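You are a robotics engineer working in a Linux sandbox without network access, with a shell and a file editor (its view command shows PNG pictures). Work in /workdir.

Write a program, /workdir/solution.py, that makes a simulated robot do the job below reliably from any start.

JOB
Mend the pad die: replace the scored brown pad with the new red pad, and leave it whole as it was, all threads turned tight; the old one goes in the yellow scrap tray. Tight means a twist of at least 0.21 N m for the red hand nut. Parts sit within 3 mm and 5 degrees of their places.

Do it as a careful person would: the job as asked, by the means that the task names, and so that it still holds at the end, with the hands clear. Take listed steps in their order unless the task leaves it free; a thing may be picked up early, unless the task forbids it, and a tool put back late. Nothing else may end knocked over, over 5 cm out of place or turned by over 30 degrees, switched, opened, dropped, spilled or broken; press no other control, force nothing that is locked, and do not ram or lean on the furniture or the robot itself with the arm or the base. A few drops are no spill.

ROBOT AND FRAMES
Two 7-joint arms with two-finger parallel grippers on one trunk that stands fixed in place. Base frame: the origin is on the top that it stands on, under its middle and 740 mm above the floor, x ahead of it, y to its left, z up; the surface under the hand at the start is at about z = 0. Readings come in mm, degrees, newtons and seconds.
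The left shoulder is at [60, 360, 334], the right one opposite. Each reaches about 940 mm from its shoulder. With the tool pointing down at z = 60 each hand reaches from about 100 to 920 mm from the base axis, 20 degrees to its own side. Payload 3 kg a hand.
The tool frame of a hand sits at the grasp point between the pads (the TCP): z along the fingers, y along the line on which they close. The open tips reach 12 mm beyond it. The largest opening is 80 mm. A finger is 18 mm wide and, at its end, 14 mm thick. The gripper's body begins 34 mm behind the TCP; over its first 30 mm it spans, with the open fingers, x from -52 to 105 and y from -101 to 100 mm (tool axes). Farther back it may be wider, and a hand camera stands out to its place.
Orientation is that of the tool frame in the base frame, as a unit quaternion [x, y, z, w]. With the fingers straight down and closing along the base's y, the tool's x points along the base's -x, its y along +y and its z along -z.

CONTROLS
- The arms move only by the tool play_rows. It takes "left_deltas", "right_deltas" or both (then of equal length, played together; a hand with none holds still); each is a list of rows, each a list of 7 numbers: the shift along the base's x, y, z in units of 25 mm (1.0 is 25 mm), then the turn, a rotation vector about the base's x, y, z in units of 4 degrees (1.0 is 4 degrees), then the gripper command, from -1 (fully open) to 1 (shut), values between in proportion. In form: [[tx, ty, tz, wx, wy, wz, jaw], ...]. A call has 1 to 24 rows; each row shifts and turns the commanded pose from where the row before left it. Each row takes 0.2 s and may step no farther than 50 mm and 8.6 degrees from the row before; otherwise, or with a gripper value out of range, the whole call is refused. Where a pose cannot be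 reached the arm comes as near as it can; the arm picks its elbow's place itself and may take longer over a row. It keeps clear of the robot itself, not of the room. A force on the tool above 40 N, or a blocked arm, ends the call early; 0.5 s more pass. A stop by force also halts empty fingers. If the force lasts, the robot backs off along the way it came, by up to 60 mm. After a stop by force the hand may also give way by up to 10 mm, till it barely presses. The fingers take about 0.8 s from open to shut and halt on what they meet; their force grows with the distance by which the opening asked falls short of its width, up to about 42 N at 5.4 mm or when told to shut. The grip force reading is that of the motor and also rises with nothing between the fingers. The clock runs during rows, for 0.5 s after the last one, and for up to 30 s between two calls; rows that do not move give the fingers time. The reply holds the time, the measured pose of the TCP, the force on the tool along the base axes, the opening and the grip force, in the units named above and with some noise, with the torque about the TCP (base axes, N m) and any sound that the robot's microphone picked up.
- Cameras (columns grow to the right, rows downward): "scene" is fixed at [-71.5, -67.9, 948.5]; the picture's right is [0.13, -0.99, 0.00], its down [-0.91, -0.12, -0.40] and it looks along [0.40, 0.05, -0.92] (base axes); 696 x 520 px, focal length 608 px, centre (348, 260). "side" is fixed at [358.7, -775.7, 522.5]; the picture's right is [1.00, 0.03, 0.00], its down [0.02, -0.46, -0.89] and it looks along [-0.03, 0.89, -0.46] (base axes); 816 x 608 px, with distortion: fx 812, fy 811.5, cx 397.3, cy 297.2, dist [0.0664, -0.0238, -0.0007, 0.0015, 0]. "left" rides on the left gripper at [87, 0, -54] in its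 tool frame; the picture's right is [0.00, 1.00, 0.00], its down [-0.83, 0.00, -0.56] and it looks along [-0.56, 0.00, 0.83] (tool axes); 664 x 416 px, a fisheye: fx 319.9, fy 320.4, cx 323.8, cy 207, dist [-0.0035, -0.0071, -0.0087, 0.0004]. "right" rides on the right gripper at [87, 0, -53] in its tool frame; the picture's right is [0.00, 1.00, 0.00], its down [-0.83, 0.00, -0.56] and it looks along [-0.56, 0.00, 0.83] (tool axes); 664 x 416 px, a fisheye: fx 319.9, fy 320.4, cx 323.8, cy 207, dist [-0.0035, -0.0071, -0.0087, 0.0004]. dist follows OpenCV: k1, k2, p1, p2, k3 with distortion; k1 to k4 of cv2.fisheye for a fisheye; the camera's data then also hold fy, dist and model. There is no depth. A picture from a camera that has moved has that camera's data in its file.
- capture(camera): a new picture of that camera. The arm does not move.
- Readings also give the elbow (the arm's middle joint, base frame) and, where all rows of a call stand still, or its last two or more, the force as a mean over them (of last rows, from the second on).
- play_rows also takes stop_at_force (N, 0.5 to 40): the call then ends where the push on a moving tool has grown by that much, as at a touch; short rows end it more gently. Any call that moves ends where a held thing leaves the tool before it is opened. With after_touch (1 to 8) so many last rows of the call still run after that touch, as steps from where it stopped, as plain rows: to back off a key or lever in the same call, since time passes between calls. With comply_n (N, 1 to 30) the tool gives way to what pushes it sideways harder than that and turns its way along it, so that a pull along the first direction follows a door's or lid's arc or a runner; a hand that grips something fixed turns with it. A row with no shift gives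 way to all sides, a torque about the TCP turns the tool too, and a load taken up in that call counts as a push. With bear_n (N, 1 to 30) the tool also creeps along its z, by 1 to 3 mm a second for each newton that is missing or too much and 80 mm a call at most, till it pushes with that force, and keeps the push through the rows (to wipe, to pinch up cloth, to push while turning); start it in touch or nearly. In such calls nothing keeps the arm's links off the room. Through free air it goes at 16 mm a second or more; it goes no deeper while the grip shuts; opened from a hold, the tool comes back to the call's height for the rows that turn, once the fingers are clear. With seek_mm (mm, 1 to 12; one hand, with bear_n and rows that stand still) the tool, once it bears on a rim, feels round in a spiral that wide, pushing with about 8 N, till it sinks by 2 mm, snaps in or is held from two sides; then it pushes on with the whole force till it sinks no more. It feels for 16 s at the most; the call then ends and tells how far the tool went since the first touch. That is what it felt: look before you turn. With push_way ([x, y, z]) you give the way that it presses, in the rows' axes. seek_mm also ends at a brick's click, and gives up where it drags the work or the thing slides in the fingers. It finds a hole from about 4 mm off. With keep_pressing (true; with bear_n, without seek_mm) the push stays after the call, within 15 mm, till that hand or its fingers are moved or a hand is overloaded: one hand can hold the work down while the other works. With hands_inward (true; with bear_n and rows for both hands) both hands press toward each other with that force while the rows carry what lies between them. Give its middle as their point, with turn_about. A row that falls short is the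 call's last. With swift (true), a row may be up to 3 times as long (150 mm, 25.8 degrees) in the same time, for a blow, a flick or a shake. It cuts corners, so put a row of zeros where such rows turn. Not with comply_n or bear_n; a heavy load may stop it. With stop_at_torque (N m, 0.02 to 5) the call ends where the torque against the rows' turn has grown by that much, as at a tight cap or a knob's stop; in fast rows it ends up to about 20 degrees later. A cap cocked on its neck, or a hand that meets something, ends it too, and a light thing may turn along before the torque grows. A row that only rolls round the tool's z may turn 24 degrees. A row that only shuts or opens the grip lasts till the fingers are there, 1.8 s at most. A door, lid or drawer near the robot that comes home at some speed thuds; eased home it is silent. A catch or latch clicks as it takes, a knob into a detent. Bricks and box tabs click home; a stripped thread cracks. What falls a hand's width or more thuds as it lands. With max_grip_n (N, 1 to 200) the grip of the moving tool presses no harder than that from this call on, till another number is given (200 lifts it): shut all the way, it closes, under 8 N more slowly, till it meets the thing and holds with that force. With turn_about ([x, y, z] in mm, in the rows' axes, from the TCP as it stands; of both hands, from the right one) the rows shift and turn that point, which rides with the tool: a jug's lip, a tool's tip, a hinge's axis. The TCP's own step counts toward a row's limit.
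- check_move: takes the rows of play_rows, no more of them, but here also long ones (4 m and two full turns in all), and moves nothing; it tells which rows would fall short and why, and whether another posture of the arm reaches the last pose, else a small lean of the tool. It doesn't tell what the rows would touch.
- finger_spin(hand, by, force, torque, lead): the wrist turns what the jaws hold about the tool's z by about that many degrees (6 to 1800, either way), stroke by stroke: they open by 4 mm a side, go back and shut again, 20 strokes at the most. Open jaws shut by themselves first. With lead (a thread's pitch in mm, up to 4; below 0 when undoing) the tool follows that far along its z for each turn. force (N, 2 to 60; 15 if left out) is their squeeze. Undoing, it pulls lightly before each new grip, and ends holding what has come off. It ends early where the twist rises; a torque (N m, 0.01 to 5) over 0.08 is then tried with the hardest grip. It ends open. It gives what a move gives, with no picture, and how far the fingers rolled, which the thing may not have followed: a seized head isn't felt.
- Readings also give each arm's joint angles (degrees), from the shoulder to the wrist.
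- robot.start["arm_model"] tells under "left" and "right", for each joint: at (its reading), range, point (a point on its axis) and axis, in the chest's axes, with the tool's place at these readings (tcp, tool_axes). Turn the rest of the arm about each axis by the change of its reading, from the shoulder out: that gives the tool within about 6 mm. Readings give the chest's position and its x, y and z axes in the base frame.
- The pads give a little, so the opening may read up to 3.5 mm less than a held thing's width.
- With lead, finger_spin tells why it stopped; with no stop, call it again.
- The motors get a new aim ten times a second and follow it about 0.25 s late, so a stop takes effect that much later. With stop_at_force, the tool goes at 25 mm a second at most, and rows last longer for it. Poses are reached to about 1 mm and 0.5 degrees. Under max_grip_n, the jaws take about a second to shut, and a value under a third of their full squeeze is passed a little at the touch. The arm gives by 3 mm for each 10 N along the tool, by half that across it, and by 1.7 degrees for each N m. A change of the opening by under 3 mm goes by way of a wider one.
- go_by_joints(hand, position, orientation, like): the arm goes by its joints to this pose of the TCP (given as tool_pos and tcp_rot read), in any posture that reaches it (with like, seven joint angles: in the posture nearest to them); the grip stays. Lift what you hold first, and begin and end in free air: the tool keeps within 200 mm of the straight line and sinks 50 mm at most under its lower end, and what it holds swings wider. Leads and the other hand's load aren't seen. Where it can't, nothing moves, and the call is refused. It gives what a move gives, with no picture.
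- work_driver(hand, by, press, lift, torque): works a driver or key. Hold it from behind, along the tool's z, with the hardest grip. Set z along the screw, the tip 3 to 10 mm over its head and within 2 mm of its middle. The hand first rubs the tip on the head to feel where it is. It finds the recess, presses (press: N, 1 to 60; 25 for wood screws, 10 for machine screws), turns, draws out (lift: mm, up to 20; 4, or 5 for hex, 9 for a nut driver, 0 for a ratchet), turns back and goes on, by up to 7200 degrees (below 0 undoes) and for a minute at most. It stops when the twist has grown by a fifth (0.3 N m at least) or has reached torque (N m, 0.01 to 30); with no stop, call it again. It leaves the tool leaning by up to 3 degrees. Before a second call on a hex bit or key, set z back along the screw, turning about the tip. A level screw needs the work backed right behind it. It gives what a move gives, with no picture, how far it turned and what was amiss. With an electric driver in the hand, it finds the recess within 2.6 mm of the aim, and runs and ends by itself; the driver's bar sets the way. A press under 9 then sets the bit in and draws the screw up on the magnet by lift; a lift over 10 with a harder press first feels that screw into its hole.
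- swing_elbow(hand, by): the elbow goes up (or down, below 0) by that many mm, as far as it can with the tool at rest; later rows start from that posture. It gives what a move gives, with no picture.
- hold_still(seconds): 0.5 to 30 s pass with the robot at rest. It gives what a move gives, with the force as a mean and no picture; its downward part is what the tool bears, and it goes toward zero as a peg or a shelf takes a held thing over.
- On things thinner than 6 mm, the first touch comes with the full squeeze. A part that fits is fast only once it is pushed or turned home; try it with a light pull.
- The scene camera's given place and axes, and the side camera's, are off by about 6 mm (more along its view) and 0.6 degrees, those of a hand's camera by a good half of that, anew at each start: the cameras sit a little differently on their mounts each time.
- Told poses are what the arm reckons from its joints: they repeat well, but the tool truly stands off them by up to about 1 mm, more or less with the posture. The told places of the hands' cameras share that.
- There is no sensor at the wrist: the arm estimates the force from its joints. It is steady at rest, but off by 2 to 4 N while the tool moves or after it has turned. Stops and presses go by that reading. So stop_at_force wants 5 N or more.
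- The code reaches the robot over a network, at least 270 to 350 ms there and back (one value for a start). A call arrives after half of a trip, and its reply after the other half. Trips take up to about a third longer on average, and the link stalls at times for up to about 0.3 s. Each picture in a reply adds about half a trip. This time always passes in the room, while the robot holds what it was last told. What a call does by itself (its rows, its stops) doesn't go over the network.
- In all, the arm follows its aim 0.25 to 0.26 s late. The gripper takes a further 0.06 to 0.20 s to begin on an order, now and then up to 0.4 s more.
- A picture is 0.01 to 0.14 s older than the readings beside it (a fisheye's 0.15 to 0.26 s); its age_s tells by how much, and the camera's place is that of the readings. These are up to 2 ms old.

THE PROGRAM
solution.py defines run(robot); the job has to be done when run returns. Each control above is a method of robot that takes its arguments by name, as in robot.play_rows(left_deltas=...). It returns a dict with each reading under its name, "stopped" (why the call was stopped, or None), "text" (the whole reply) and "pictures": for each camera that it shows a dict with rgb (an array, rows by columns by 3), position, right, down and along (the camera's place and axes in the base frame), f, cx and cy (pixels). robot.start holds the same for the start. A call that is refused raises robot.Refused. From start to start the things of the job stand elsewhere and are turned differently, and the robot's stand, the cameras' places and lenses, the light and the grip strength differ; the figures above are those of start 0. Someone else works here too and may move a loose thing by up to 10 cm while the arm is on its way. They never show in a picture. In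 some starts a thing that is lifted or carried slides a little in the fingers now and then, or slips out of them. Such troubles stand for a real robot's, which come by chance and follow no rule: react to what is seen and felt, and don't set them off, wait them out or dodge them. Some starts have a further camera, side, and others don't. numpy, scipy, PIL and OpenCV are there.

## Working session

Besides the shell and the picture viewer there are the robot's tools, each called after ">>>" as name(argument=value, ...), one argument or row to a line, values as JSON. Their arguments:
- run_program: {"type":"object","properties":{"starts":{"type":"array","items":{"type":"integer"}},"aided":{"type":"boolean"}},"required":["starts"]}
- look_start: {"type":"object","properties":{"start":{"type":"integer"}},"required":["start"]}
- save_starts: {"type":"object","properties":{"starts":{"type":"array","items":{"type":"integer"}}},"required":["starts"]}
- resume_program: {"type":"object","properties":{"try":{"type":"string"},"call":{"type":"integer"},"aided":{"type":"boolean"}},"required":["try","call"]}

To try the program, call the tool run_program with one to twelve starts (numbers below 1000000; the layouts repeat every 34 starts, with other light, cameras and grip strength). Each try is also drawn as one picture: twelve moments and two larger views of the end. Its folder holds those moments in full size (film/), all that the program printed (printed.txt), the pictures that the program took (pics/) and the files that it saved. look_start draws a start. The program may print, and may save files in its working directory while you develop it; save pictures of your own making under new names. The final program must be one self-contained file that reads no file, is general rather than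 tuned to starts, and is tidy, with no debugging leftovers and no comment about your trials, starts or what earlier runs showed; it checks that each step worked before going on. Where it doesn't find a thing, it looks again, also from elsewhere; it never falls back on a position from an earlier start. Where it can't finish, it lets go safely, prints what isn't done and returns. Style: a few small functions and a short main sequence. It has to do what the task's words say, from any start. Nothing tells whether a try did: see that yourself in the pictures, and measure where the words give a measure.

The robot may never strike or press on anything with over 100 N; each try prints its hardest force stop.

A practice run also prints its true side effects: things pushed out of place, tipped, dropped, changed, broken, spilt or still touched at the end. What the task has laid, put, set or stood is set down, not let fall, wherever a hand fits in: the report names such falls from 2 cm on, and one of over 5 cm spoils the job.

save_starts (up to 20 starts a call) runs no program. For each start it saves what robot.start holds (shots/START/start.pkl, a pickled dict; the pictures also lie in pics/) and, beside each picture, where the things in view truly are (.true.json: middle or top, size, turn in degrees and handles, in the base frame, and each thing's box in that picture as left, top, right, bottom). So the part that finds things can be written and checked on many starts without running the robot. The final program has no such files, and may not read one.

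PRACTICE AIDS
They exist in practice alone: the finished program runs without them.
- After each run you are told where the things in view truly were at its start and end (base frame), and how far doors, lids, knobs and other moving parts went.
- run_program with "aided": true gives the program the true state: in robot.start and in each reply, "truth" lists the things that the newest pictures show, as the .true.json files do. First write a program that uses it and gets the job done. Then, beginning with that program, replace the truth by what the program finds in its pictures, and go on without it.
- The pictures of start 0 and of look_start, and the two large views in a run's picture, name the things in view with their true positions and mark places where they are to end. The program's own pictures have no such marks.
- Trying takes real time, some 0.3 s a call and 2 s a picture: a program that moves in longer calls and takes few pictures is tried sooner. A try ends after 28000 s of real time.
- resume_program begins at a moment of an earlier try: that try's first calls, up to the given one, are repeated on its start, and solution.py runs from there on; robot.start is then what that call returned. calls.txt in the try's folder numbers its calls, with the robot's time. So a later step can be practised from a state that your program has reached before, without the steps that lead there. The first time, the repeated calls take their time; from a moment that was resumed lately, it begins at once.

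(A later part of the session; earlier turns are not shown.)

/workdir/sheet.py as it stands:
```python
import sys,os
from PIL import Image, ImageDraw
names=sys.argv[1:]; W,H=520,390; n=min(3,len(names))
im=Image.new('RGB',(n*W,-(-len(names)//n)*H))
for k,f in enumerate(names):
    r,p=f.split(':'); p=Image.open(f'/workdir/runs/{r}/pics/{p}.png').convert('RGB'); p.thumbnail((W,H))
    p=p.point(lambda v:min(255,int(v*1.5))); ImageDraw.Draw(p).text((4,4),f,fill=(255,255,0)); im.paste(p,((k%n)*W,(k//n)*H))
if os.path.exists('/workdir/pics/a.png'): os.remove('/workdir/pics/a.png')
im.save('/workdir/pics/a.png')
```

>>> run_program(
  starts=[274,275,276,277,278,279,280,281,282,283,284,285],
)

```text
start 274: the program ran to its end; ended at 803 s after 349 calls; force stops 0; side effects: none; picture: runs/060_start274/film.png
truly, at the start (base frame, mm): new red pad middle [251.0, -180.0, 20.0], turned -13.0 degrees; keeper plate middle [305.0, -10.0, 47.0], turned -90.0 degrees; red hand nut middle [305.0, 76.0, 59.0], turned -90.0 degrees; red hand nut middle [305.0, -96.0, 59.0], turned -90.0 degrees; scored brown pad middle [305.0, -10.0, 48.0], turned -90.0 degrees; yellow scrap tray top [315.0, 215.0, 4.0], turned -90.0 degrees; pad die leaflet middle [535.0, -80.0, 133.0], turned -91.0 degrees; yellow scrap tray middle [315.0, 215.0, 15.0], turned -90.0 degrees
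truly, at the end (base frame, mm): new red pad middle [305.0, -10.0, 48.0], turned 90.0 degrees; keeper plate middle [305.0, -11.0, 47.0], turned -90.0 degrees; red hand nut middle [305.0, 76.0, 59.0], turned -11.0 degrees; red hand nut middle [305.0, -96.0, 59.0], turned 46.0 degrees; scored brown pad middle [318.0, 216.0, 24.0], turned -91.0 degrees; yellow scrap tray top [315.0, 215.0, 4.0], turned -90.0 degrees
The die is mended.

start 275: the program ran to its end; ended at 840 s after 348 calls; force stops 0; side effects: none; picture: runs/060_start275/film.png
truly, at the start (base frame, mm): new red pad middle [332.0, -78.0, 20.0], turned -163.0 degrees; keeper plate middle [305.0, 90.0, 47.0], turned -90.0 degrees; red hand nut middle [305.0, 176.0, 59.0], turned -90.0 degrees; red hand nut middle [305.0, 4.0, 59.0], turned -90.0 degrees; scored brown pad middle [305.0, 90.0, 48.0], turned -90.0 degrees; yellow scrap tray top [302.0, 273.0, 4.0], turned 93.0 degrees; pad die leaflet middle [551.0, 29.0, 133.0], turned -86.0 degrees; yellow scrap tray middle [302.0, 273.0, 15.0], turned 93.0 degrees
truly, at the end (base frame, mm): new red pad middle [305.0, 90.0, 48.0], turned -90.0 degrees; keeper plate middle [305.0, 90.0, 47.0], turned -90.0 degrees; red hand nut middle [305.0, 176.0, 59.0], turned 90.0 degrees; red hand nut middle [305.0, 4.0, 59.0], turned 60.0 degrees; scored brown pad middle [306.0, 269.0, 24.0], turned -87.0 degrees; yellow scrap tray top [302.0, 273.0, 4.0], turned 93.0 degrees
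The die is mended.

start 276: the program ran to its end; ended at 911 s after 378 calls; force stops 0; side effects: none; picture: runs/060_start276/film.png
truly, at the start (base frame, mm): new red pad middle [166.0, -260.0, 20.0], turned -42.0 degrees; keeper plate middle [355.0, -60.0, 47.0], turned -90.0 degrees; red hand nut middle [355.0, 26.0, 59.0], turned -90.0 degrees; red hand nut middle [355.0, -146.0, 59.0], turned -90.0 degrees; scored brown pad middle [355.0, -60.0, 48.0], turned -90.0 degrees; yellow scrap tray top [365.0, 165.0, 4.0], turned -90.0 degrees; pad die leaflet middle [592.0, 62.0, 133.0], turned -86.0 degrees; blue banded die middle [250.0, -430.0, 32.0], turned -90.0 degrees; green banded die middle [250.0, -506.0, 32.0], turned -90.0 degrees; yellow banded die middle [250.0, -580.0, 32.0], turned -90.0 degrees; die set-up leaflet middle [624.0, -680.0, 133.0], turned -90.0 degrees; yellow scrap tray middle [365.0, 165.0, 15.0], turned -90.0 degrees
truly, at the end (base frame, mm): new red pad middle [355.0, -60.0, 48.0], turned -90.0 degrees; keeper plate middle [355.0, -60.0, 47.0], turned -90.0 degrees; red hand nut middle [355.0, 26.0, 59.0], turned -20.0 degrees; red hand nut middle [355.0, -146.0, 59.0], turned 50.0 degrees; scored brown pad middle [368.0, 166.0, 24.0], turned -90.0 degrees; yellow scrap tray top [365.0, 165.0, 4.0], turned -90.0 degrees
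The die is mended.

start 277: the program ran to its end; ended at 826 s after 345 calls; force stops 0; side effects: none; picture: runs/060_start277/film.png
truly, at the start (base frame, mm): new red pad middle [218.0, -70.0, 20.0], turned 59.0 degrees; keeper plate middle [355.0, -60.0, 47.0], turned -90.0 degrees; red hand nut middle [355.0, 26.0, 59.0], turned -90.0 degrees; red hand nut middle [355.0, -146.0, 59.0], turned -90.0 degrees; scored brown pad middle [355.0, -60.0, 48.0], turned -90.0 degrees; yellow scrap tray top [365.0, 165.0, 4.0], turned -90.0 degrees; pad die leaflet middle [568.0, -183.0, 133.0], turned -88.0 degrees; yellow scrap tray middle [365.0, 165.0, 15.0], turned -90.0 degrees; blue banded die middle [250.0, -430.0, 32.0], turned -90.0 degrees; green banded die middle [250.0, -506.0, 32.0], turned -90.0 degrees; yellow banded die middle [250.0, -580.0, 32.0], turned -90.0 degrees
truly, at the end (base frame, mm): new red pad middle [355.0, -60.0, 48.0], turned 90.0 degrees; keeper plate middle [355.0, -60.0, 47.0], turned -90.0 degrees; red hand nut middle [355.0, 26.0, 59.0], turned -14.0 degrees; red hand nut middle [355.0, -146.0, 59.0], turned 96.0 degrees; scored brown pad middle [367.0, 168.0, 24.0], turned -89.0 degrees; yellow scrap tray top [365.0, 165.0, 4.0], turned -90.0 degrees
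The die is mended.

start 278: the program ran to its end; ended at 961 s after 414 calls; force stops 0; side effects: none; picture: runs/060_start278/film.png
truly, at the start (base frame, mm): new red pad middle [216.0, -75.0, 20.0], turned 116.0 degrees; keeper plate middle [355.0, -60.0, 47.0], turned -90.0 degrees; red hand nut middle [355.0, 26.0, 59.0], turned -90.0 degrees; red hand nut middle [355.0, -146.0, 59.0], turned -90.0 degrees; scored brown pad middle [355.0, -60.0, 48.0], turned -90.0 degrees; yellow scrap tray top [365.0, 165.0, 4.0], turned -90.0 degrees; pad die leaflet middle [607.0, -75.0, 133.0], turned -96.0 degrees; yellow scrap tray middle [365.0, 165.0, 15.0], turned -90.0 degrees
truly, at the end (base frame, mm): new red pad middle [355.0, -60.0, 48.0], turned 90.0 degrees; keeper plate middle [355.0, -59.0, 47.0], turned -90.0 degrees; red hand nut middle [355.0, 26.0, 59.0], turned 24.0 degrees; red hand nut middle [355.0, -146.0, 59.0], turned 56.0 degrees; scored brown pad middle [367.0, 164.0, 24.0], turned -90.0 degrees; yellow scrap tray top [365.0, 165.0, 4.0], turned -90.0 degrees
Trouble: the keeper plate left the fingers.
Trouble: the left nut left the fingers.
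The die is mended.

start 279: the program ran to its end; ended at 815 s after 344 calls; force stops 0; side effects: none; picture: runs/060_start279/film.png
truly, at the start (base frame, mm): new red pad middle [219.0, 8.0, 20.0], turned -56.0 degrees; keeper plate middle [355.0, -10.0, 47.0], turned -90.0 degrees; red hand nut middle [355.0, 76.0, 59.0], turned -90.0 degrees; red hand nut middle [355.0, -96.0, 59.0], turned -90.0 degrees; scored brown pad middle [355.0, -10.0, 48.0], turned -90.0 degrees; yellow scrap tray top [365.0, 215.0, 4.0], turned -90.0 degrees; pad die leaflet middle [576.0, 15.0, 133.0], turned -87.0 degrees; yellow scrap tray middle [365.0, 215.0, 15.0], turned -90.0 degrees
truly, at the end (base frame, mm): new red pad middle [355.0, -10.0, 48.0], turned -90.0 degrees; keeper plate middle [355.0, -10.0, 47.0], turned -90.0 degrees; red hand nut middle [355.0, 76.0, 59.0], turned -11.0 degrees; red hand nut middle [355.0, -96.0, 59.0], turned 51.0 degrees; scored brown pad middle [366.0, 217.0, 24.0], turned -90.0 degrees; yellow scrap tray top [365.0, 215.0, 4.0], turned -90.0 degrees
The die is mended.

start 280: the program ran to its end; ended at 846 s after 339 calls; force stops 0; side effects: none; picture: runs/060_start280/film.png
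truly, at the start (base frame, mm): new red pad middle [154.0, 30.0, 20.0], turned -20.0 degrees; keeper plate middle [305.0, 40.0, 47.0], turned -90.0 degrees; red hand nut middle [305.0, 126.0, 59.0], turned -90.0 degrees; red hand nut middle [305.0, -46.0, 59.0], turned -90.0 degrees; scored brown pad middle [305.0, 40.0, 48.0], turned -90.0 degrees; yellow scrap tray top [262.0, 206.0, 4.0], turned -157.0 degrees; pad die leaflet middle [526.0, 59.0, 133.0], turned -83.0 degrees
truly, at the end (base frame, mm): new red pad middle [305.0, 40.0, 48.0], turned -90.0 degrees; keeper plate middle [305.0, 40.0, 47.0], turned -90.0 degrees; red hand nut middle [305.0, 126.0, 59.0], turned 80.0 degrees; red hand nut middle [305.0, -46.0, 59.0], turned 53.0 degrees; scored brown pad middle [262.0, 207.0, 24.0], turned 23.0 degrees; yellow scrap tray top [262.0, 206.0, 4.0], turned -157.0 degrees
The die is mended.

start 281: the program ran to its end; ended at 863 s after 373 calls; force stops 0; side effects: none; picture: runs/060_start281/film.png
truly, at the start (base frame, mm): new red pad middle [234.0, -254.0, 20.0], turned -100.0 degrees; keeper plate middle [355.0, -10.0, 47.0], turned -90.0 degrees; red hand nut middle [355.0, 76.0, 59.0], turned -90.0 degrees; red hand nut middle [355.0, -96.0, 59.0], turned -90.0 degrees; scored brown pad middle [355.0, -10.0, 48.0], turned -90.0 degrees; yellow scrap tray top [312.0, 162.0, 4.0], turned 18.0 degrees; pad die leaflet middle [589.0, 123.0, 133.0], turned -100.0 degrees; blue banded die middle [250.0, -380.0, 32.0], turned -90.0 degrees; green banded die middle [250.0, -456.0, 32.0], turned -90.0 degrees; yellow scrap tray middle [312.0, 162.0, 15.0], turned 18.0 degrees; die set-up leaflet middle [624.0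, -630.0, 133.0], turned -90.0 degrees; yellow banded die middle [250.0, -530.0, 32.0], turned -90.0 degrees
truly, at the end (base frame, mm): new red pad middle [355.0, -10.0, 48.0], turned -90.0 degrees; keeper plate middle [356.0, -10.0, 47.0], turned -90.0 degrees; red hand nut middle [355.0, 76.0, 59.0], turned 30.0 degrees; red hand nut middle [355.0, -96.0, 59.0], turned 52.0 degrees; scored brown pad middle [312.0, 161.0, 24.0], turned 18.0 degrees; yellow scrap tray top [312.0, 162.0, 4.0], turned 18.0 degrees
Trouble: the red pad left the fingers.
The die is mended.

start 282: the program ran to its end; ended at 803 s after 345 calls; force stops 0; side effects: none; picture: runs/060_start282/film.png
truly, at the start (base frame, mm): new red pad middle [189.0, -203.0, 20.0], turned 7.0 degrees; keeper plate middle [255.0, -60.0, 47.0], turned -90.0 degrees; red hand nut middle [255.0, 26.0, 59.0], turned -90.0 degrees; red hand nut middle [255.0, -146.0, 59.0], turned -90.0 degrees; scored brown pad middle [255.0, -60.0, 48.0], turned -90.0 degrees; yellow scrap tray top [265.0, 165.0, 4.0], turned -90.0 degrees; pad die leaflet middle [507.0, -31.0, 133.0], turned -88.0 degrees; die set-up leaflet middle [524.0, -680.0, 133.0], turned -90.0 degrees; yellow scrap tray middle [265.0, 165.0, 15.0], turned -90.0 degrees
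truly, at the end (base frame, mm): new red pad middle [255.0, -60.0, 48.0], turned 90.0 degrees; keeper plate middle [255.0, -60.0, 47.0], turned -90.0 degrees; red hand nut middle [255.0, 26.0, 59.0], turned 36.0 degrees; red hand nut middle [255.0, -146.0, 59.0], turned 86.0 degrees; scored brown pad middle [266.0, 166.0, 24.0], turned -90.0 degrees; yellow scrap tray top [265.0, 165.0, 4.0], turned -90.0 degrees
The die is mended.

start 283: the program ran to its end; ended at 799 s after 344 calls; force stops 0; side effects: none; picture: runs/060_start283/film.png
truly, at the start (base frame, mm): new red pad middle [451.0, 82.0, 20.0], turned 10.0 degrees; keeper plate middle [355.0, 40.0, 47.0], turned -90.0 degrees; red hand nut middle [355.0, 126.0, 59.0], turned -90.0 degrees; red hand nut middle [355.0, -46.0, 59.0], turned -90.0 degrees; scored brown pad middle [355.0, 40.0, 48.0], turned -90.0 degrees; yellow scrap tray top [324.0, 218.0, 4.0], turned -147.0 degrees; pad die leaflet middle [618.0, 61.0, 133.0], turned -90.0 degrees; yellow scrap tray middle [324.0, 218.0, 15.0], turned -147.0 degrees
truly, at the end (base frame, mm): new red pad middle [355.0, 40.0, 48.0], turned 90.0 degrees; keeper plate middle [355.0, 39.0, 47.0], turned -90.0 degrees; red hand nut middle [355.0, 126.0, 59.0], turned -55.0 degrees; red hand nut middle [355.0, -46.0, 59.0], turned 9.0 degrees; scored brown pad middle [325.0, 217.0, 24.0], turned 33.0 degrees; yellow scrap tray top [324.0, 218.0, 4.0], turned -147.0 degrees
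The die is mended.

start 284: the program ran to its end; ended at 1069 s after 451 calls; force stops 0; side effects: none; picture: runs/060_start284/film.png
truly, at the start (base frame, mm): new red pad middle [442.0, -72.0, 20.0], turned 59.0 degrees; keeper plate middle [355.0, -10.0, 47.0], turned -90.0 degrees; red hand nut middle [355.0, 76.0, 59.0], turned -90.0 degrees; red hand nut middle [355.0, -96.0, 59.0], turned -90.0 degrees; scored brown pad middle [355.0, -10.0, 48.0], turned -90.0 degrees; yellow scrap tray top [365.0, 215.0, 4.0], turned -90.0 degrees; pad die leaflet middle [617.0, 30.0, 133.0], turned -94.0 degrees; yellow scrap tray middle [365.0, 215.0, 15.0], turned -90.0 degrees
truly, at the end (base frame, mm): new red pad middle [355.0, -10.0, 48.0], turned 90.0 degrees; keeper plate middle [355.0, -9.0, 47.0], turned -90.0 degrees; red hand nut middle [355.0, 76.0, 59.0], turned -29.0 degrees; red hand nut middle [355.0, -96.0, 59.0], turned 100.0 degrees; scored brown pad middle [368.0, 215.0, 24.0], turned -90.0 degrees; yellow scrap tray top [365.0, 215.0, 4.0], turned -90.0 degrees
The die is mended.

start 285: the program ran to its end; ended at 822 s after 347 calls; force stops 0; side effects: none; picture: runs/060_start285/film.png
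truly, at the start (base frame, mm): new red pad middle [153.0, -25.0, 20.0], turned -51.0 degrees; keeper plate middle [355.0, 40.0, 47.0], turned -90.0 degrees; red hand nut middle [355.0, 126.0, 59.0], turned -90.0 degrees; red hand nut middle [355.0, -46.0, 59.0], turned -90.0 degrees; scored brown pad middle [355.0, 40.0, 48.0], turned -90.0 degrees; yellow scrap tray top [365.0, 265.0, 4.0], turned -90.0 degrees; pad die leaflet middle [560.0, 132.0, 133.0], turned -86.0 degrees; yellow scrap tray middle [365.0, 265.0, 15.0], turned -90.0 degrees
truly, at the end (base frame, mm): new red pad middle [355.0, 40.0, 48.0], turned -90.0 degrees; keeper plate middle [355.0, 39.0, 47.0], turned -90.0 degrees; red hand nut middle [355.0, 126.0, 59.0], turned 79.0 degrees; red hand nut middle [355.0, -46.0, 59.0], turned 1.0 degrees; scored brown pad middle [367.0, 266.0, 24.0], turned -90.0 degrees; yellow scrap tray top [365.0, 265.0, 4.0], turned -90.0 degrees
The die is mended.
```

```bash
cd /workdir; for d in runs/060_*; do echo -n "$(grep -c finger_spin $d/calls.txt) "; done; echo; python sheet.py $(ls runs/060_start284/pics | grep 'scene.png' | sort -n | sed -n '8p;9p;11p;13p;15p;16p' | sed -e 's/.png//' -e 's/^/060_start284:/')
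```

```text
2 2 2 2 2 2 2 2 2 2 2 2 
```

View /workdir/pics/a.png

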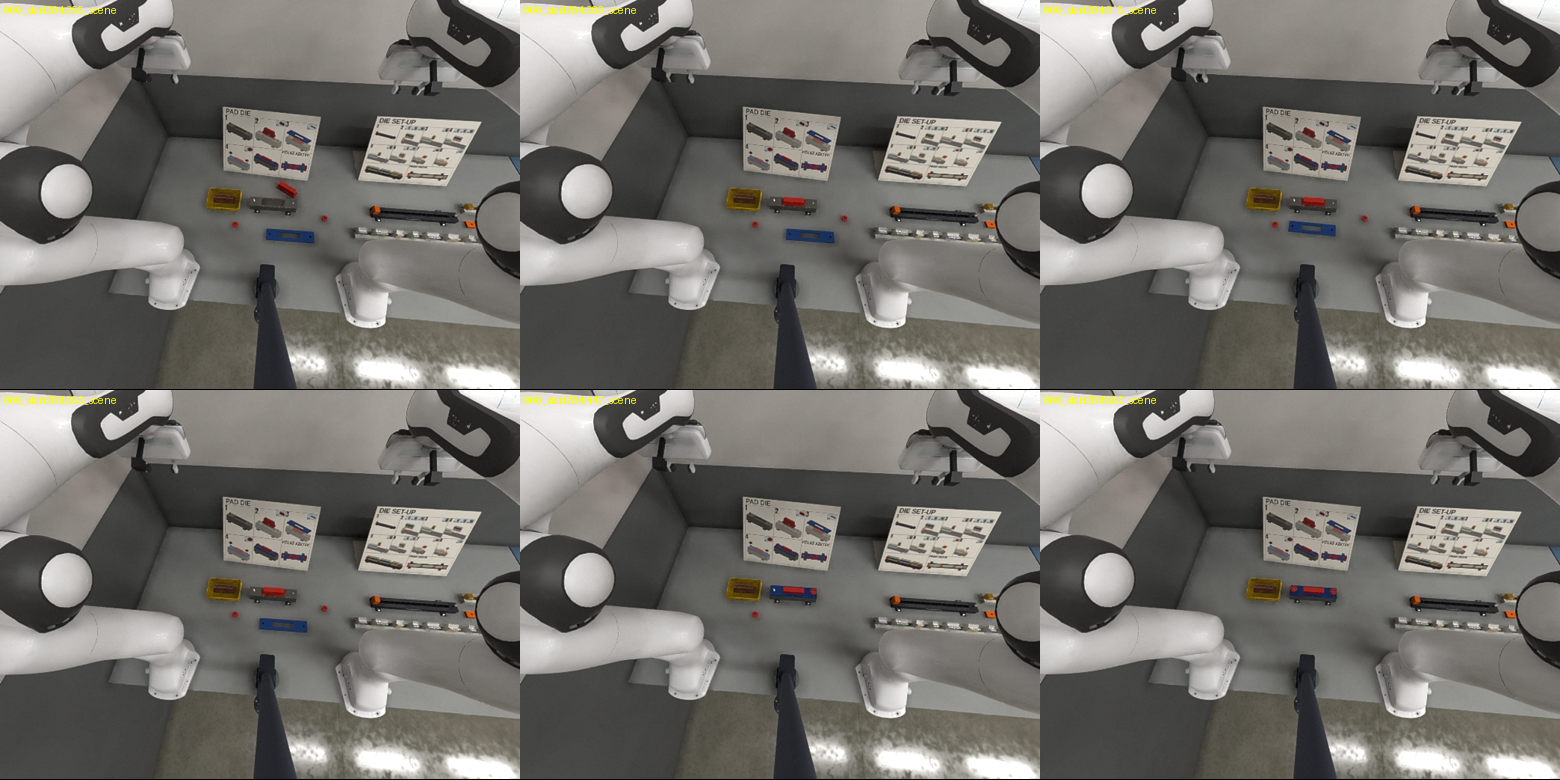

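>>> run_program(
  starts=[286,287,288,289,290,291,292,293,294,295,296,297],
)

```text
start 286: the program ran to its end; ended at 878 s after 376 calls; force stops 0; side effects: none; picture: runs/061_start286/film.png
truly, at the start (base frame, mm): new red pad middle [288.0, -199.0, 20.0], turned -139.0 degrees; keeper plate middle [305.0, -10.0, 47.0], turned -90.0 degrees; red hand nut middle [305.0, 76.0, 59.0], turned -90.0 degrees; red hand nut middle [305.0, -96.0, 59.0], turned -90.0 degrees; scored brown pad middle [305.0, -10.0, 48.0], turned -90.0 degrees; yellow scrap tray top [315.0, 215.0, 4.0], turned -90.0 degrees; pad die leaflet middle [487.0, -131.0, 133.0], turned -87.0 degrees; die set-up leaflet middle [574.0, -630.0, 133.0], turned -90.0 degrees; yellow scrap tray middle [315.0, 215.0, 15.0], turned -90.0 degrees
truly, at the end (base frame, mm): new red pad middle [305.0, -10.0, 48.0], turned -90.0 degrees; keeper plate middle [305.0, -10.0, 47.0], turned -90.0 degrees; red hand nut middle [305.0, 76.0, 59.0], turned 83.0 degrees; red hand nut middle [305.0, -96.0, 59.0], turned 45.0 degrees; scored brown pad middle [316.0, 218.0, 24.0], turned -90.0 degrees; yellow scrap tray top [315.0, 215.0, 4.0], turned -90.0 degrees
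Trouble: the keeper plate left the fingers.
The die is mended.

start 287: the program ran to its end; ended at 1173 s after 469 calls; force stops 1, the hardest at 40 N; side effects: none; picture: runs/061_start287/film.png
truly, at the start (base frame, mm): new red pad middle [319.0, -115.0, 20.0], turned 65.0 degrees; keeper plate middle [355.0, 90.0, 47.0], turned -90.0 degrees; red hand nut middle [355.0, 176.0, 59.0], turned -90.0 degrees; red hand nut middle [355.0, 4.0, 59.0], turned -90.0 degrees; scored brown pad middle [355.0, 90.0, 48.0], turned -90.0 degrees; yellow scrap tray top [371.0, 253.0, 4.0], turned -178.0 degrees; pad die leaflet middle [604.0, -7.0, 133.0], turned -91.0 degrees; yellow scrap tray middle [371.0, 253.0, 15.0], turned -178.0 degrees
truly, at the end (base frame, mm): new red pad middle [355.0, 90.0, 48.0], turned 90.0 degrees; keeper plate middle [355.0, 89.0, 47.0], turned -90.0 degrees; red hand nut middle [355.0, 176.0, 59.0], turned -142.0 degrees; red hand nut middle [355.0, 4.0, 59.0], turned 63.0 degrees; scored brown pad middle [374.0, 251.0, 24.0], turned 3.0 degrees; yellow scrap tray top [371.0, 253.0, 4.0], turned -178.0 degrees
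Trouble: the left nut does not get tight.
Trouble: the right arm stopped short: stopped in row 8 (right hand): the force on the tool passed its limit at 40 N (the readings are from after the stop); the commanded pose is now the measured one.
The die is mended.

start 288: the program ran to its end; ended at 906 s after 388 calls; force stops 0; side effects: none; picture: runs/061_start288/film.png
truly, at the start (base frame, mm): new red pad middle [224.0, -101.0, 20.0], turned -38.0 degrees; keeper plate middle [355.0, 90.0, 47.0], turned -90.0 degrees; red hand nut middle [355.0, 176.0, 59.0], turned -90.0 degrees; red hand nut middle [355.0, 4.0, 59.0], turned -90.0 degrees; scored brown pad middle [355.0, 90.0, 48.0], turned -90.0 degrees; yellow scrap tray top [365.0, 315.0, 4.0], turned -90.0 degrees; pad die leaflet middle [571.0, -20.0, 133.0], turned -88.0 degrees; yellow scrap tray middle [365.0, 315.0, 15.0], turned -90.0 degrees
truly, at the end (base frame, mm): new red pad middle [355.0, 90.0, 48.0], turned -90.0 degrees; keeper plate middle [355.0, 90.0, 47.0], turned -90.0 degrees; red hand nut middle [355.0, 176.0, 59.0], turned 83.0 degrees; red hand nut middle [355.0, 4.0, 59.0], turned 18.0 degrees; scored brown pad middle [368.0, 317.0, 24.0], turned -90.0 degrees; yellow scrap tray top [365.0, 315.0, 4.0], turned -90.0 degrees
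Trouble: the right nut has not caught the thread.
The die is mended.

start 289: the program ran to its end; ended at 838 s after 343 calls; force stops 0; side effects: none; picture: runs/061_start289/film.png
truly, at the start (base frame, mm): new red pad middle [160.0, -117.0, 20.0], turned -94.0 degrees; keeper plate middle [355.0, -60.0, 47.0], turned -90.0 degrees; red hand nut middle [355.0, 26.0, 59.0], turned -90.0 degrees; red hand nut middle [355.0, -146.0, 59.0], turned -90.0 degrees; scored brown pad middle [355.0, -60.0, 48.0], turned -90.0 degrees; yellow scrap tray top [365.0, 165.0, 4.0], turned -90.0 degrees; pad die leaflet middle [576.0, -84.0, 133.0], turned -94.0 degrees; blue banded die middle [250.0, -430.0, 32.0], turned -90.0 degrees; green banded die middle [250.0, -506.0, 32.0], turned -90.0 degrees; yellow scrap tray middle [365.0, 165.0, 15.0], turned -90.0 degrees; yellow banded die middle [250.0, -580.0, 32.0], turned -90.0 degrees
truly, at the end (base frame, mm): new red pad middle [355.0, -60.0, 48.0], turned -90.0 degrees; keeper plate middle [355.0, -60.0, 47.0], turned -90.0 degrees; red hand nut middle [355.0, 26.0, 59.0], turned 76.0 degrees; red hand nut middle [355.0, -146.0, 59.0], turned 49.0 degrees; scored brown pad middle [365.0, 166.0, 24.0], turned -90.0 degrees; yellow scrap tray top [365.0, 165.0, 4.0], turned -90.0 degrees
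The die is mended.

start 290: the program ran to its end; ended at 951 s after 405 calls; force stops 0; side effects: none; picture: runs/061_start290/film.png
truly, at the start (base frame, mm): new red pad middle [109.0, -45.0, 20.0], turned 19.0 degrees; keeper plate middle [305.0, 90.0, 47.0], turned -90.0 degrees; red hand nut middle [305.0, 176.0, 59.0], turned -90.0 degrees; red hand nut middle [305.0, 4.0, 59.0], turned -90.0 degrees; scored brown pad middle [305.0, 90.0, 48.0], turned -90.0 degrees; yellow scrap tray top [278.0, 262.0, 4.0], turned 14.0 degrees; pad die leaflet middle [530.0, 24.0, 133.0], turned -92.0 degrees; yellow scrap tray middle [278.0, 262.0, 15.0], turned 14.0 degrees
truly, at the end (base frame, mm): new red pad middle [305.0, 90.0, 48.0], turned 90.0 degrees; keeper plate middle [305.0, 90.0, 47.0], turned -90.0 degrees; red hand nut middle [305.0, 176.0, 59.0], turned -49.0 degrees; red hand nut middle [305.0, 4.0, 59.0], turned 27.0 degrees; scored brown pad middle [277.0, 263.0, 24.0], turned 13.0 degrees; yellow scrap tray top [278.0, 262.0, 4.0], turned 13.0 degrees
Trouble: the red pad left the fingers.
The die is mended.

start 291: the program ran to its end; ended at 816 s after 344 calls; force stops 0; side effects: none; picture: runs/061_start291/film.png
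truly, at the start (base frame, mm): new red pad middle [238.0, 25.0, 20.0], turned -160.0 degrees; keeper plate middle [355.0, -60.0, 47.0], turned -90.0 degrees; red hand nut middle [355.0, 26.0, 59.0], turned -90.0 degrees; red hand nut middle [355.0, -146.0, 59.0], turned -90.0 degrees; scored brown pad middle [355.0, -60.0, 48.0], turned -90.0 degrees; yellow scrap tray top [365.0, 165.0, 4.0], turned -90.0 degrees; pad die leaflet middle [540.0, 24.0, 133.0], turned -92.0 degrees; yellow scrap tray middle [365.0, 165.0, 15.0], turned -90.0 degrees
truly, at the end (base frame, mm): new red pad middle [355.0, -59.0, 48.0], turned -90.0 degrees; keeper plate middle [355.0, -59.0, 47.0], turned -90.0 degrees; red hand nut middle [355.0, 26.0, 59.0], turned 115.0 degrees; red hand nut middle [355.0, -146.0, 59.0], turned 46.0 degrees; scored brown pad middle [367.0, 166.0, 24.0], turned -90.0 degrees; yellow scrap tray top [365.0, 165.0, 4.0], turned -90.0 degrees
The die is mended.

start 292: the program ran to its end; ended at 939 s after 411 calls; force stops 0; side effects: none; picture: runs/061_start292/film.png
truly, at the start (base frame, mm): new red pad middle [379.0, -146.0, 20.0], turned -7.0 degrees; keeper plate middle [355.0, 40.0, 47.0], turned -90.0 degrees; red hand nut middle [355.0, 126.0, 59.0], turned -90.0 degrees; red hand nut middle [355.0, -46.0, 59.0], turned -90.0 degrees; scored brown pad middle [355.0, 40.0, 48.0], turned -90.0 degrees; yellow scrap tray top [365.0, 265.0, 4.0], turned -90.0 degrees; pad die leaflet middle [579.0, 71.0, 133.0], turned -101.0 degrees; yellow scrap tray middle [365.0, 265.0, 15.0], turned -90.0 degrees
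truly, at the end (base frame, mm): new red pad middle [355.0, 40.0, 48.0], turned 90.0 degrees; keeper plate middle [355.0, 40.0, 47.0], turned -90.0 degrees; red hand nut middle [355.0, 126.0, 59.0], turned -13.0 degrees; red hand nut middle [355.0, -46.0, 59.0], turned 60.0 degrees; scored brown pad middle [364.0, 267.0, 24.0], turned -90.0 degrees; yellow scrap tray top [365.0, 265.0, 4.0], turned -90.0 degrees
Trouble: the brown pad left the fingers.
Trouble: the left nut left the fingers.
The die is mended.

start 293: the program ran to its end; ended at 814 s after 348 calls; force stops 0; side effects: none; picture: runs/061_start293/film.png
truly, at the start (base frame, mm): new red pad middle [208.0, -58.0, 20.0], turned -107.0 degrees; keeper plate middle [355.0, 40.0, 47.0], turned -90.0 degrees; red hand nut middle [355.0, 126.0, 59.0], turned -90.0 degrees; red hand nut middle [355.0, -46.0, 59.0], turned -90.0 degrees; scored brown pad middle [355.0, 40.0, 48.0], turned -90.0 degrees; yellow scrap tray top [354.0, 224.0, 4.0], turned -33.0 degrees; pad die leaflet middle [580.0, -13.0, 133.0], turned -86.0 degrees; yellow scrap tray middle [354.0, 224.0, 15.0], turned -33.0 degrees; blue banded die middle [250.0, -330.0, 32.0], turned -90.0 degrees
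truly, at the end (base frame, mm): new red pad middle [355.0, 40.0, 48.0], turned -90.0 degrees; keeper plate middle [355.0, 39.0, 47.0], turned -90.0 degrees; red hand nut middle [355.0, 126.0, 59.0], turned 74.0 degrees; red hand nut middle [355.0, -46.0, 59.0], turned 58.0 degrees; scored brown pad middle [356.0, 222.0, 24.0], turned -33.0 degrees; yellow scrap tray top [354.0, 224.0, 4.0], turned -33.0 degrees
The die is mended.

start 294: the program ran to its end; ended at 832 s after 346 calls; force stops 0; side effects: none; picture: runs/061_start294/film.png
truly, at the start (base frame, mm): new red pad middle [302.0, -232.0, 20.0], turned 106.0 degrees; keeper plate middle [355.0, -10.0, 47.0], turned -90.0 degrees; red hand nut middle [355.0, 76.0, 59.0], turned -90.0 degrees; red hand nut middle [355.0, -96.0, 59.0], turned -90.0 degrees; scored brown pad middle [355.0, -10.0, 48.0], turned -90.0 degrees; yellow scrap tray top [365.0, 215.0, 4.0], turned -90.0 degrees; pad die leaflet middle [605.0, 94.0, 133.0], turned -90.0 degrees; die set-up leaflet middle [624.0, -630.0, 133.0], turned -90.0 degrees; yellow scrap tray middle [365.0, 215.0, 15.0], turned -90.0 degrees; blue banded die middle [250.0, -380.0, 32.0], turned -90.0 degrees; green banded die middle [250.0, -456.0, 32.0], turned -90.0 degrees
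truly, at the end (base frame, mm): new red pad middle [355.0, -10.0, 48.0], turned 90.0 degrees; keeper plate middle [356.0, -10.0, 47.0], turned -90.0 degrees; red hand nut middle [355.0, 76.0, 59.0], turned 74.0 degrees; red hand nut middle [355.0, -96.0, 59.0], turned 96.0 degrees; scored brown pad middle [365.0, 217.0, 24.0], turned -90.0 degrees; yellow scrap tray top [365.0, 215.0, 4.0], turned -90.0 degrees
The die is mended.

start 295: the program ran to its end; ended at 1090 s after 452 calls; force stops 0; side effects: none; picture: runs/061_start295/film.png
truly, at the start (base frame, mm): new red pad middle [318.0, -236.0, 20.0], turned 61.0 degrees; keeper plate middle [355.0, 40.0, 47.0], turned -90.0 degrees; red hand nut middle [355.0, 126.0, 59.0], turned -90.0 degrees; red hand nut middle [355.0, -46.0, 59.0], turned -90.0 degrees; scored brown pad middle [355.0, 40.0, 48.0], turned -90.0 degrees; yellow scrap tray top [315.0, 211.0, 4.0], turned -157.0 degrees; pad die leaflet middle [598.0, 18.0, 133.0], turned -85.0 degrees; yellow scrap tray middle [315.0, 211.0, 15.0], turned -157.0 degrees; blue banded die middle [250.0, -330.0, 32.0], turned -90.0 degrees; green banded die middle [250.0, -406.0, 32.0], turned -90.0 degrees; die set-up leaflet middle [624.0, -580.0, 133.0], turned -90.0 degrees
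truly, at the end (base frame, mm): new red pad middle [318.0, -236.0, 20.0], turned 61.0 degrees; keeper plate middle [389.0, 39.0, 30.0], turned -88.0 degrees; red hand nut middle [190.0, 120.0, 7.0], turned 0.0 degrees; red hand nut middle [130.0, -121.0, 7.0], turned -1.0 degrees; scored brown pad middle [356.0, 40.0, 50.0], turned -90.0 degrees; yellow scrap tray top [315.0, 211.0, 4.0], turned -157.0 degrees
Trouble: the keeper plate left the fingers.
Trouble: the fingers did not close rightly on the keeper plate.
Trouble: the fingers did not close rightly on the keeper plate.
Trouble: the keeper plate is nowhere to be seen.
Trouble: the keeper plate is nowhere to be seen.
Trouble: the keeper plate is nowhere to be seen.
Not done: take off the keeper plate; lay the brown pad in the tray; put in the red pad; put on the keeper plate; screw the right nut tight; screw the left nut tight; see that the brown pad is still in the tray

start 296: the program ran to its end; ended at 832 s after 351 calls; force stops 0; side effects: none; picture: runs/061_start296/film.png
truly, at the start (base frame, mm): new red pad middle [323.0, -221.0, 20.0], turned 86.0 degrees; keeper plate middle [355.0, 90.0, 47.0], turned -90.0 degrees; red hand nut middle [355.0, 176.0, 59.0], turned -90.0 degrees; red hand nut middle [355.0, 4.0, 59.0], turned -90.0 degrees; scored brown pad middle [355.0, 90.0, 48.0], turned -90.0 degrees; yellow scrap tray top [230.0, 99.0, 4.0], turned -178.0 degrees; pad die leaflet middle [610.0, 132.0, 133.0], turned -95.0 degrees
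truly, at the end (base frame, mm): new red pad middle [355.0, 90.0, 48.0], turned 90.0 degrees; keeper plate middle [356.0, 91.0, 47.0], turned -90.0 degrees; red hand nut middle [355.0, 176.0, 59.0], turned 125.0 degrees; red hand nut middle [355.0, 4.0, 59.0], turned 59.0 degrees; scored brown pad middle [231.0, 99.0, 24.0], turned 2.0 degrees; yellow scrap tray top [230.0, 99.0, 4.0], turned -178.0 degrees
The die is mended.

start 297: the program ran to its end; ended at 866 s after 352 calls; force stops 0; side effects: none; picture: runs/061_start297/film.png
truly, at the start (base frame, mm): new red pad middle [162.0, 8.0, 20.0], turned -158.0 degrees; keeper plate middle [305.0, -10.0, 47.0], turned -90.0 degrees; red hand nut middle [305.0, 76.0, 59.0], turned -90.0 degrees; red hand nut middle [305.0, -96.0, 59.0], turned -90.0 degrees; scored brown pad middle [305.0, -10.0, 48.0], turned -90.0 degrees; yellow scrap tray top [315.0, 215.0, 4.0], turned -90.0 degrees; pad die leaflet middle [531.0, -5.0, 133.0], turned -99.0 degrees; yellow scrap tray middle [315.0, 215.0, 15.0], turned -90.0 degrees
truly, at the end (base frame, mm): new red pad middle [305.0, -10.0, 48.0], turned -90.0 degrees; keeper plate middle [305.0, -10.0, 47.0], turned -90.0 degrees; red hand nut middle [305.0, 76.0, 59.0], turned 79.0 degrees; red hand nut middle [305.0, -96.0, 59.0], turned -42.0 degrees; scored brown pad middle [316.0, 217.0, 24.0], turned -90.0 degrees; yellow scrap tray top [315.0, 215.0, 4.0], turned -90.0 degrees
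The die is mended.
```

```bash
cd /workdir && ls && ls runs | tail -15 && grep -c finger_spin runs/061_*/calls.txt && cmp solution.py solution_060.py && echo same
```

```text
__pycache__
build.py
calls.pkl
cam.py
ed.py
explib.py
fs.sh
layouts.txt
lg.sh
mont.py
mv.out
o1.txt
o2.txt
pics
pv.py
replay.py
runs
sheet.py
shots
solution.py
solution_040.py
solution_054.py
solution_060.py
src
src_019
src_022
src_028
src_034
src_040
src_050
src_054
src_060
start0
t1.py
t2.py
t241.py
t273.py
t273b.py
t273c.py
t3.py
t4.py
t5.pkl
t5.py
t_b.py
t_base.py
t_c.py
t_d.py
t_die.py
t_dims.py
t_e.py
t_f.py
t_g.py
t_h.py
t_hid.py
t_moved.py
t_mv.pkl
t_mv.py
t_plan.py
t_scene.py
t_seat.py
t_seen.py
t_show.py
tl.py
vis.py
vision.pkl
x1.py
x2.py
x3.py
x4.py
x5.py
xb.py
060_start283
060_start284
060_start285
061_start286
061_start287
061_start288
061_start289
061_start290
061_start291
061_start292
061_start293
061_start294
061_start295
061_start296
061_start297
runs/061_start286/calls.txt:2
runs/061_start287/calls.txt:6
runs/061_start288/calls.txt:2
runs/061_start289/calls.txt:2
runs/061_start290/calls.txt:2
runs/061_start291/calls.txt:2
runs/061_start292/calls.txt:2
runs/061_start293/calls.txt:2
runs/061_start294/calls.txt:2
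runs/061_start295/calls.txt:0
runs/061_start296/calls.txt:2
runs/061_start297/calls.txt:2
same
```

```bash
cd /workdir && cat src/g_job.py
```

```text
# ---------------------------------------------------------------- the job

def set_aside(bench, part):
    bench.survey()
    transfer(bench, part, lambda: free_spots(bench, part))


def in_tray(bench, part):
    corners = transform(inv(bench.tray.at) @ part.at, part.kind.shape.corners)
    return np.all(abs(corners) < (76, 51, 33))


def scrap(bench, pad):
    def goals():
        return [(abs(wrapped(yaw, 180)),
                 pad.kind.shape.standing(bench.tray.at @ pose(yaw=yaw) @ lie, TRAY_FLOOR))
                for lie in pad.kind.lies[:3] for yaw in (-30, 0, 30, 150, 180, 210)]

    bench.survey()
    if not in_tray(bench, pad):
        transfer(bench, pad, goals)
    if not in_tray(bench, pad):
        raise Trouble(f"the {pad.name} is not in the tray")


def install(bench, part, seat):
    bench.survey()
    transfer(bench, part, lambda: alike(part.kind, bench.die @ seat, 20 * (part.kind is KEEPER)))


def fasten(bench, nut, seat):
    bench.survey()
    on_stud = raised(bench.die @ seat, THREAD_LENGTH)
    arm = pick_up(bench, nut, lambda: alike(NUT, on_stud))
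    wound_back = yaw_of(arm.over(on_stud[:3, 3], STROKE / 2) @ inv(arm.grasp))
    lower(bench, arm, lambda: [(0, pose(*on_stud[:3, 3], wound_back))])
    screw_down(bench, arm, nut)
    tighten(bench, arm, nut)


def lower_anywhere(bench, arm):
    """Lower the held part onto a free spot, or else right below, to be looked at afresh."""
    part = arm.load
    try:
        check_hold(bench, arm, arm.view())
        lie = lie_of(part.at)
        lower(bench, arm, lambda: free_spots(bench, part) + free_spots(bench, part, lie))
    except (Trouble, bench.robot.Refused):
        if arm.load:
            arm.feel_to(part.kind.shape.standing(part.at, -1) @ arm.grasp)
    part.lose()


def free_hands(bench):
    for arm in bench.arms:
        if arm.load:
            lower_anywhere(bench, arm)
        if arm.jaw == 1:
            arm.release(arm.opening + 12)


def succeeds(bench, step, *things):
    for _ in range(6):
        try:
            free_hands(bench)
            step(bench, *things)
            return True
        except (Trouble, bench.robot.Refused) as trouble:
            print(f"Trouble: {trouble}.")
    return False


def run(robot):
    bench = Bench(robot)
    steps = [("find the die", find_die),
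             ("find the tray and the red pad", find_loose_things),
             *[(f"take off the {nut.name}", set_aside, nut) for nut in bench.nuts],
             ("take off the keeper plate", set_aside, bench.keeper),
             ("lay the brown pad in the tray", scrap, bench.old_pad),
             ("put in the red pad", install, bench.new_pad, PAD_SEAT),
             ("put on the keeper plate", install, bench.keeper, KEEPER_SEAT),
             *[(f"screw the {nut.name} tight", fasten, nut, seat)
               for nut, seat in zip(bench.nuts, NUT_SEATS)],
             ("see that the brown pad is still in the tray", scrap, bench.old_pad)]
    while steps and succeeds(bench, *steps[0][1:]):
        steps.pop(0)
    succeeds(bench, Bench.park)
    print("Not done: " + "; ".join(step[0] for step in steps) if steps else "The die is mended.")
```

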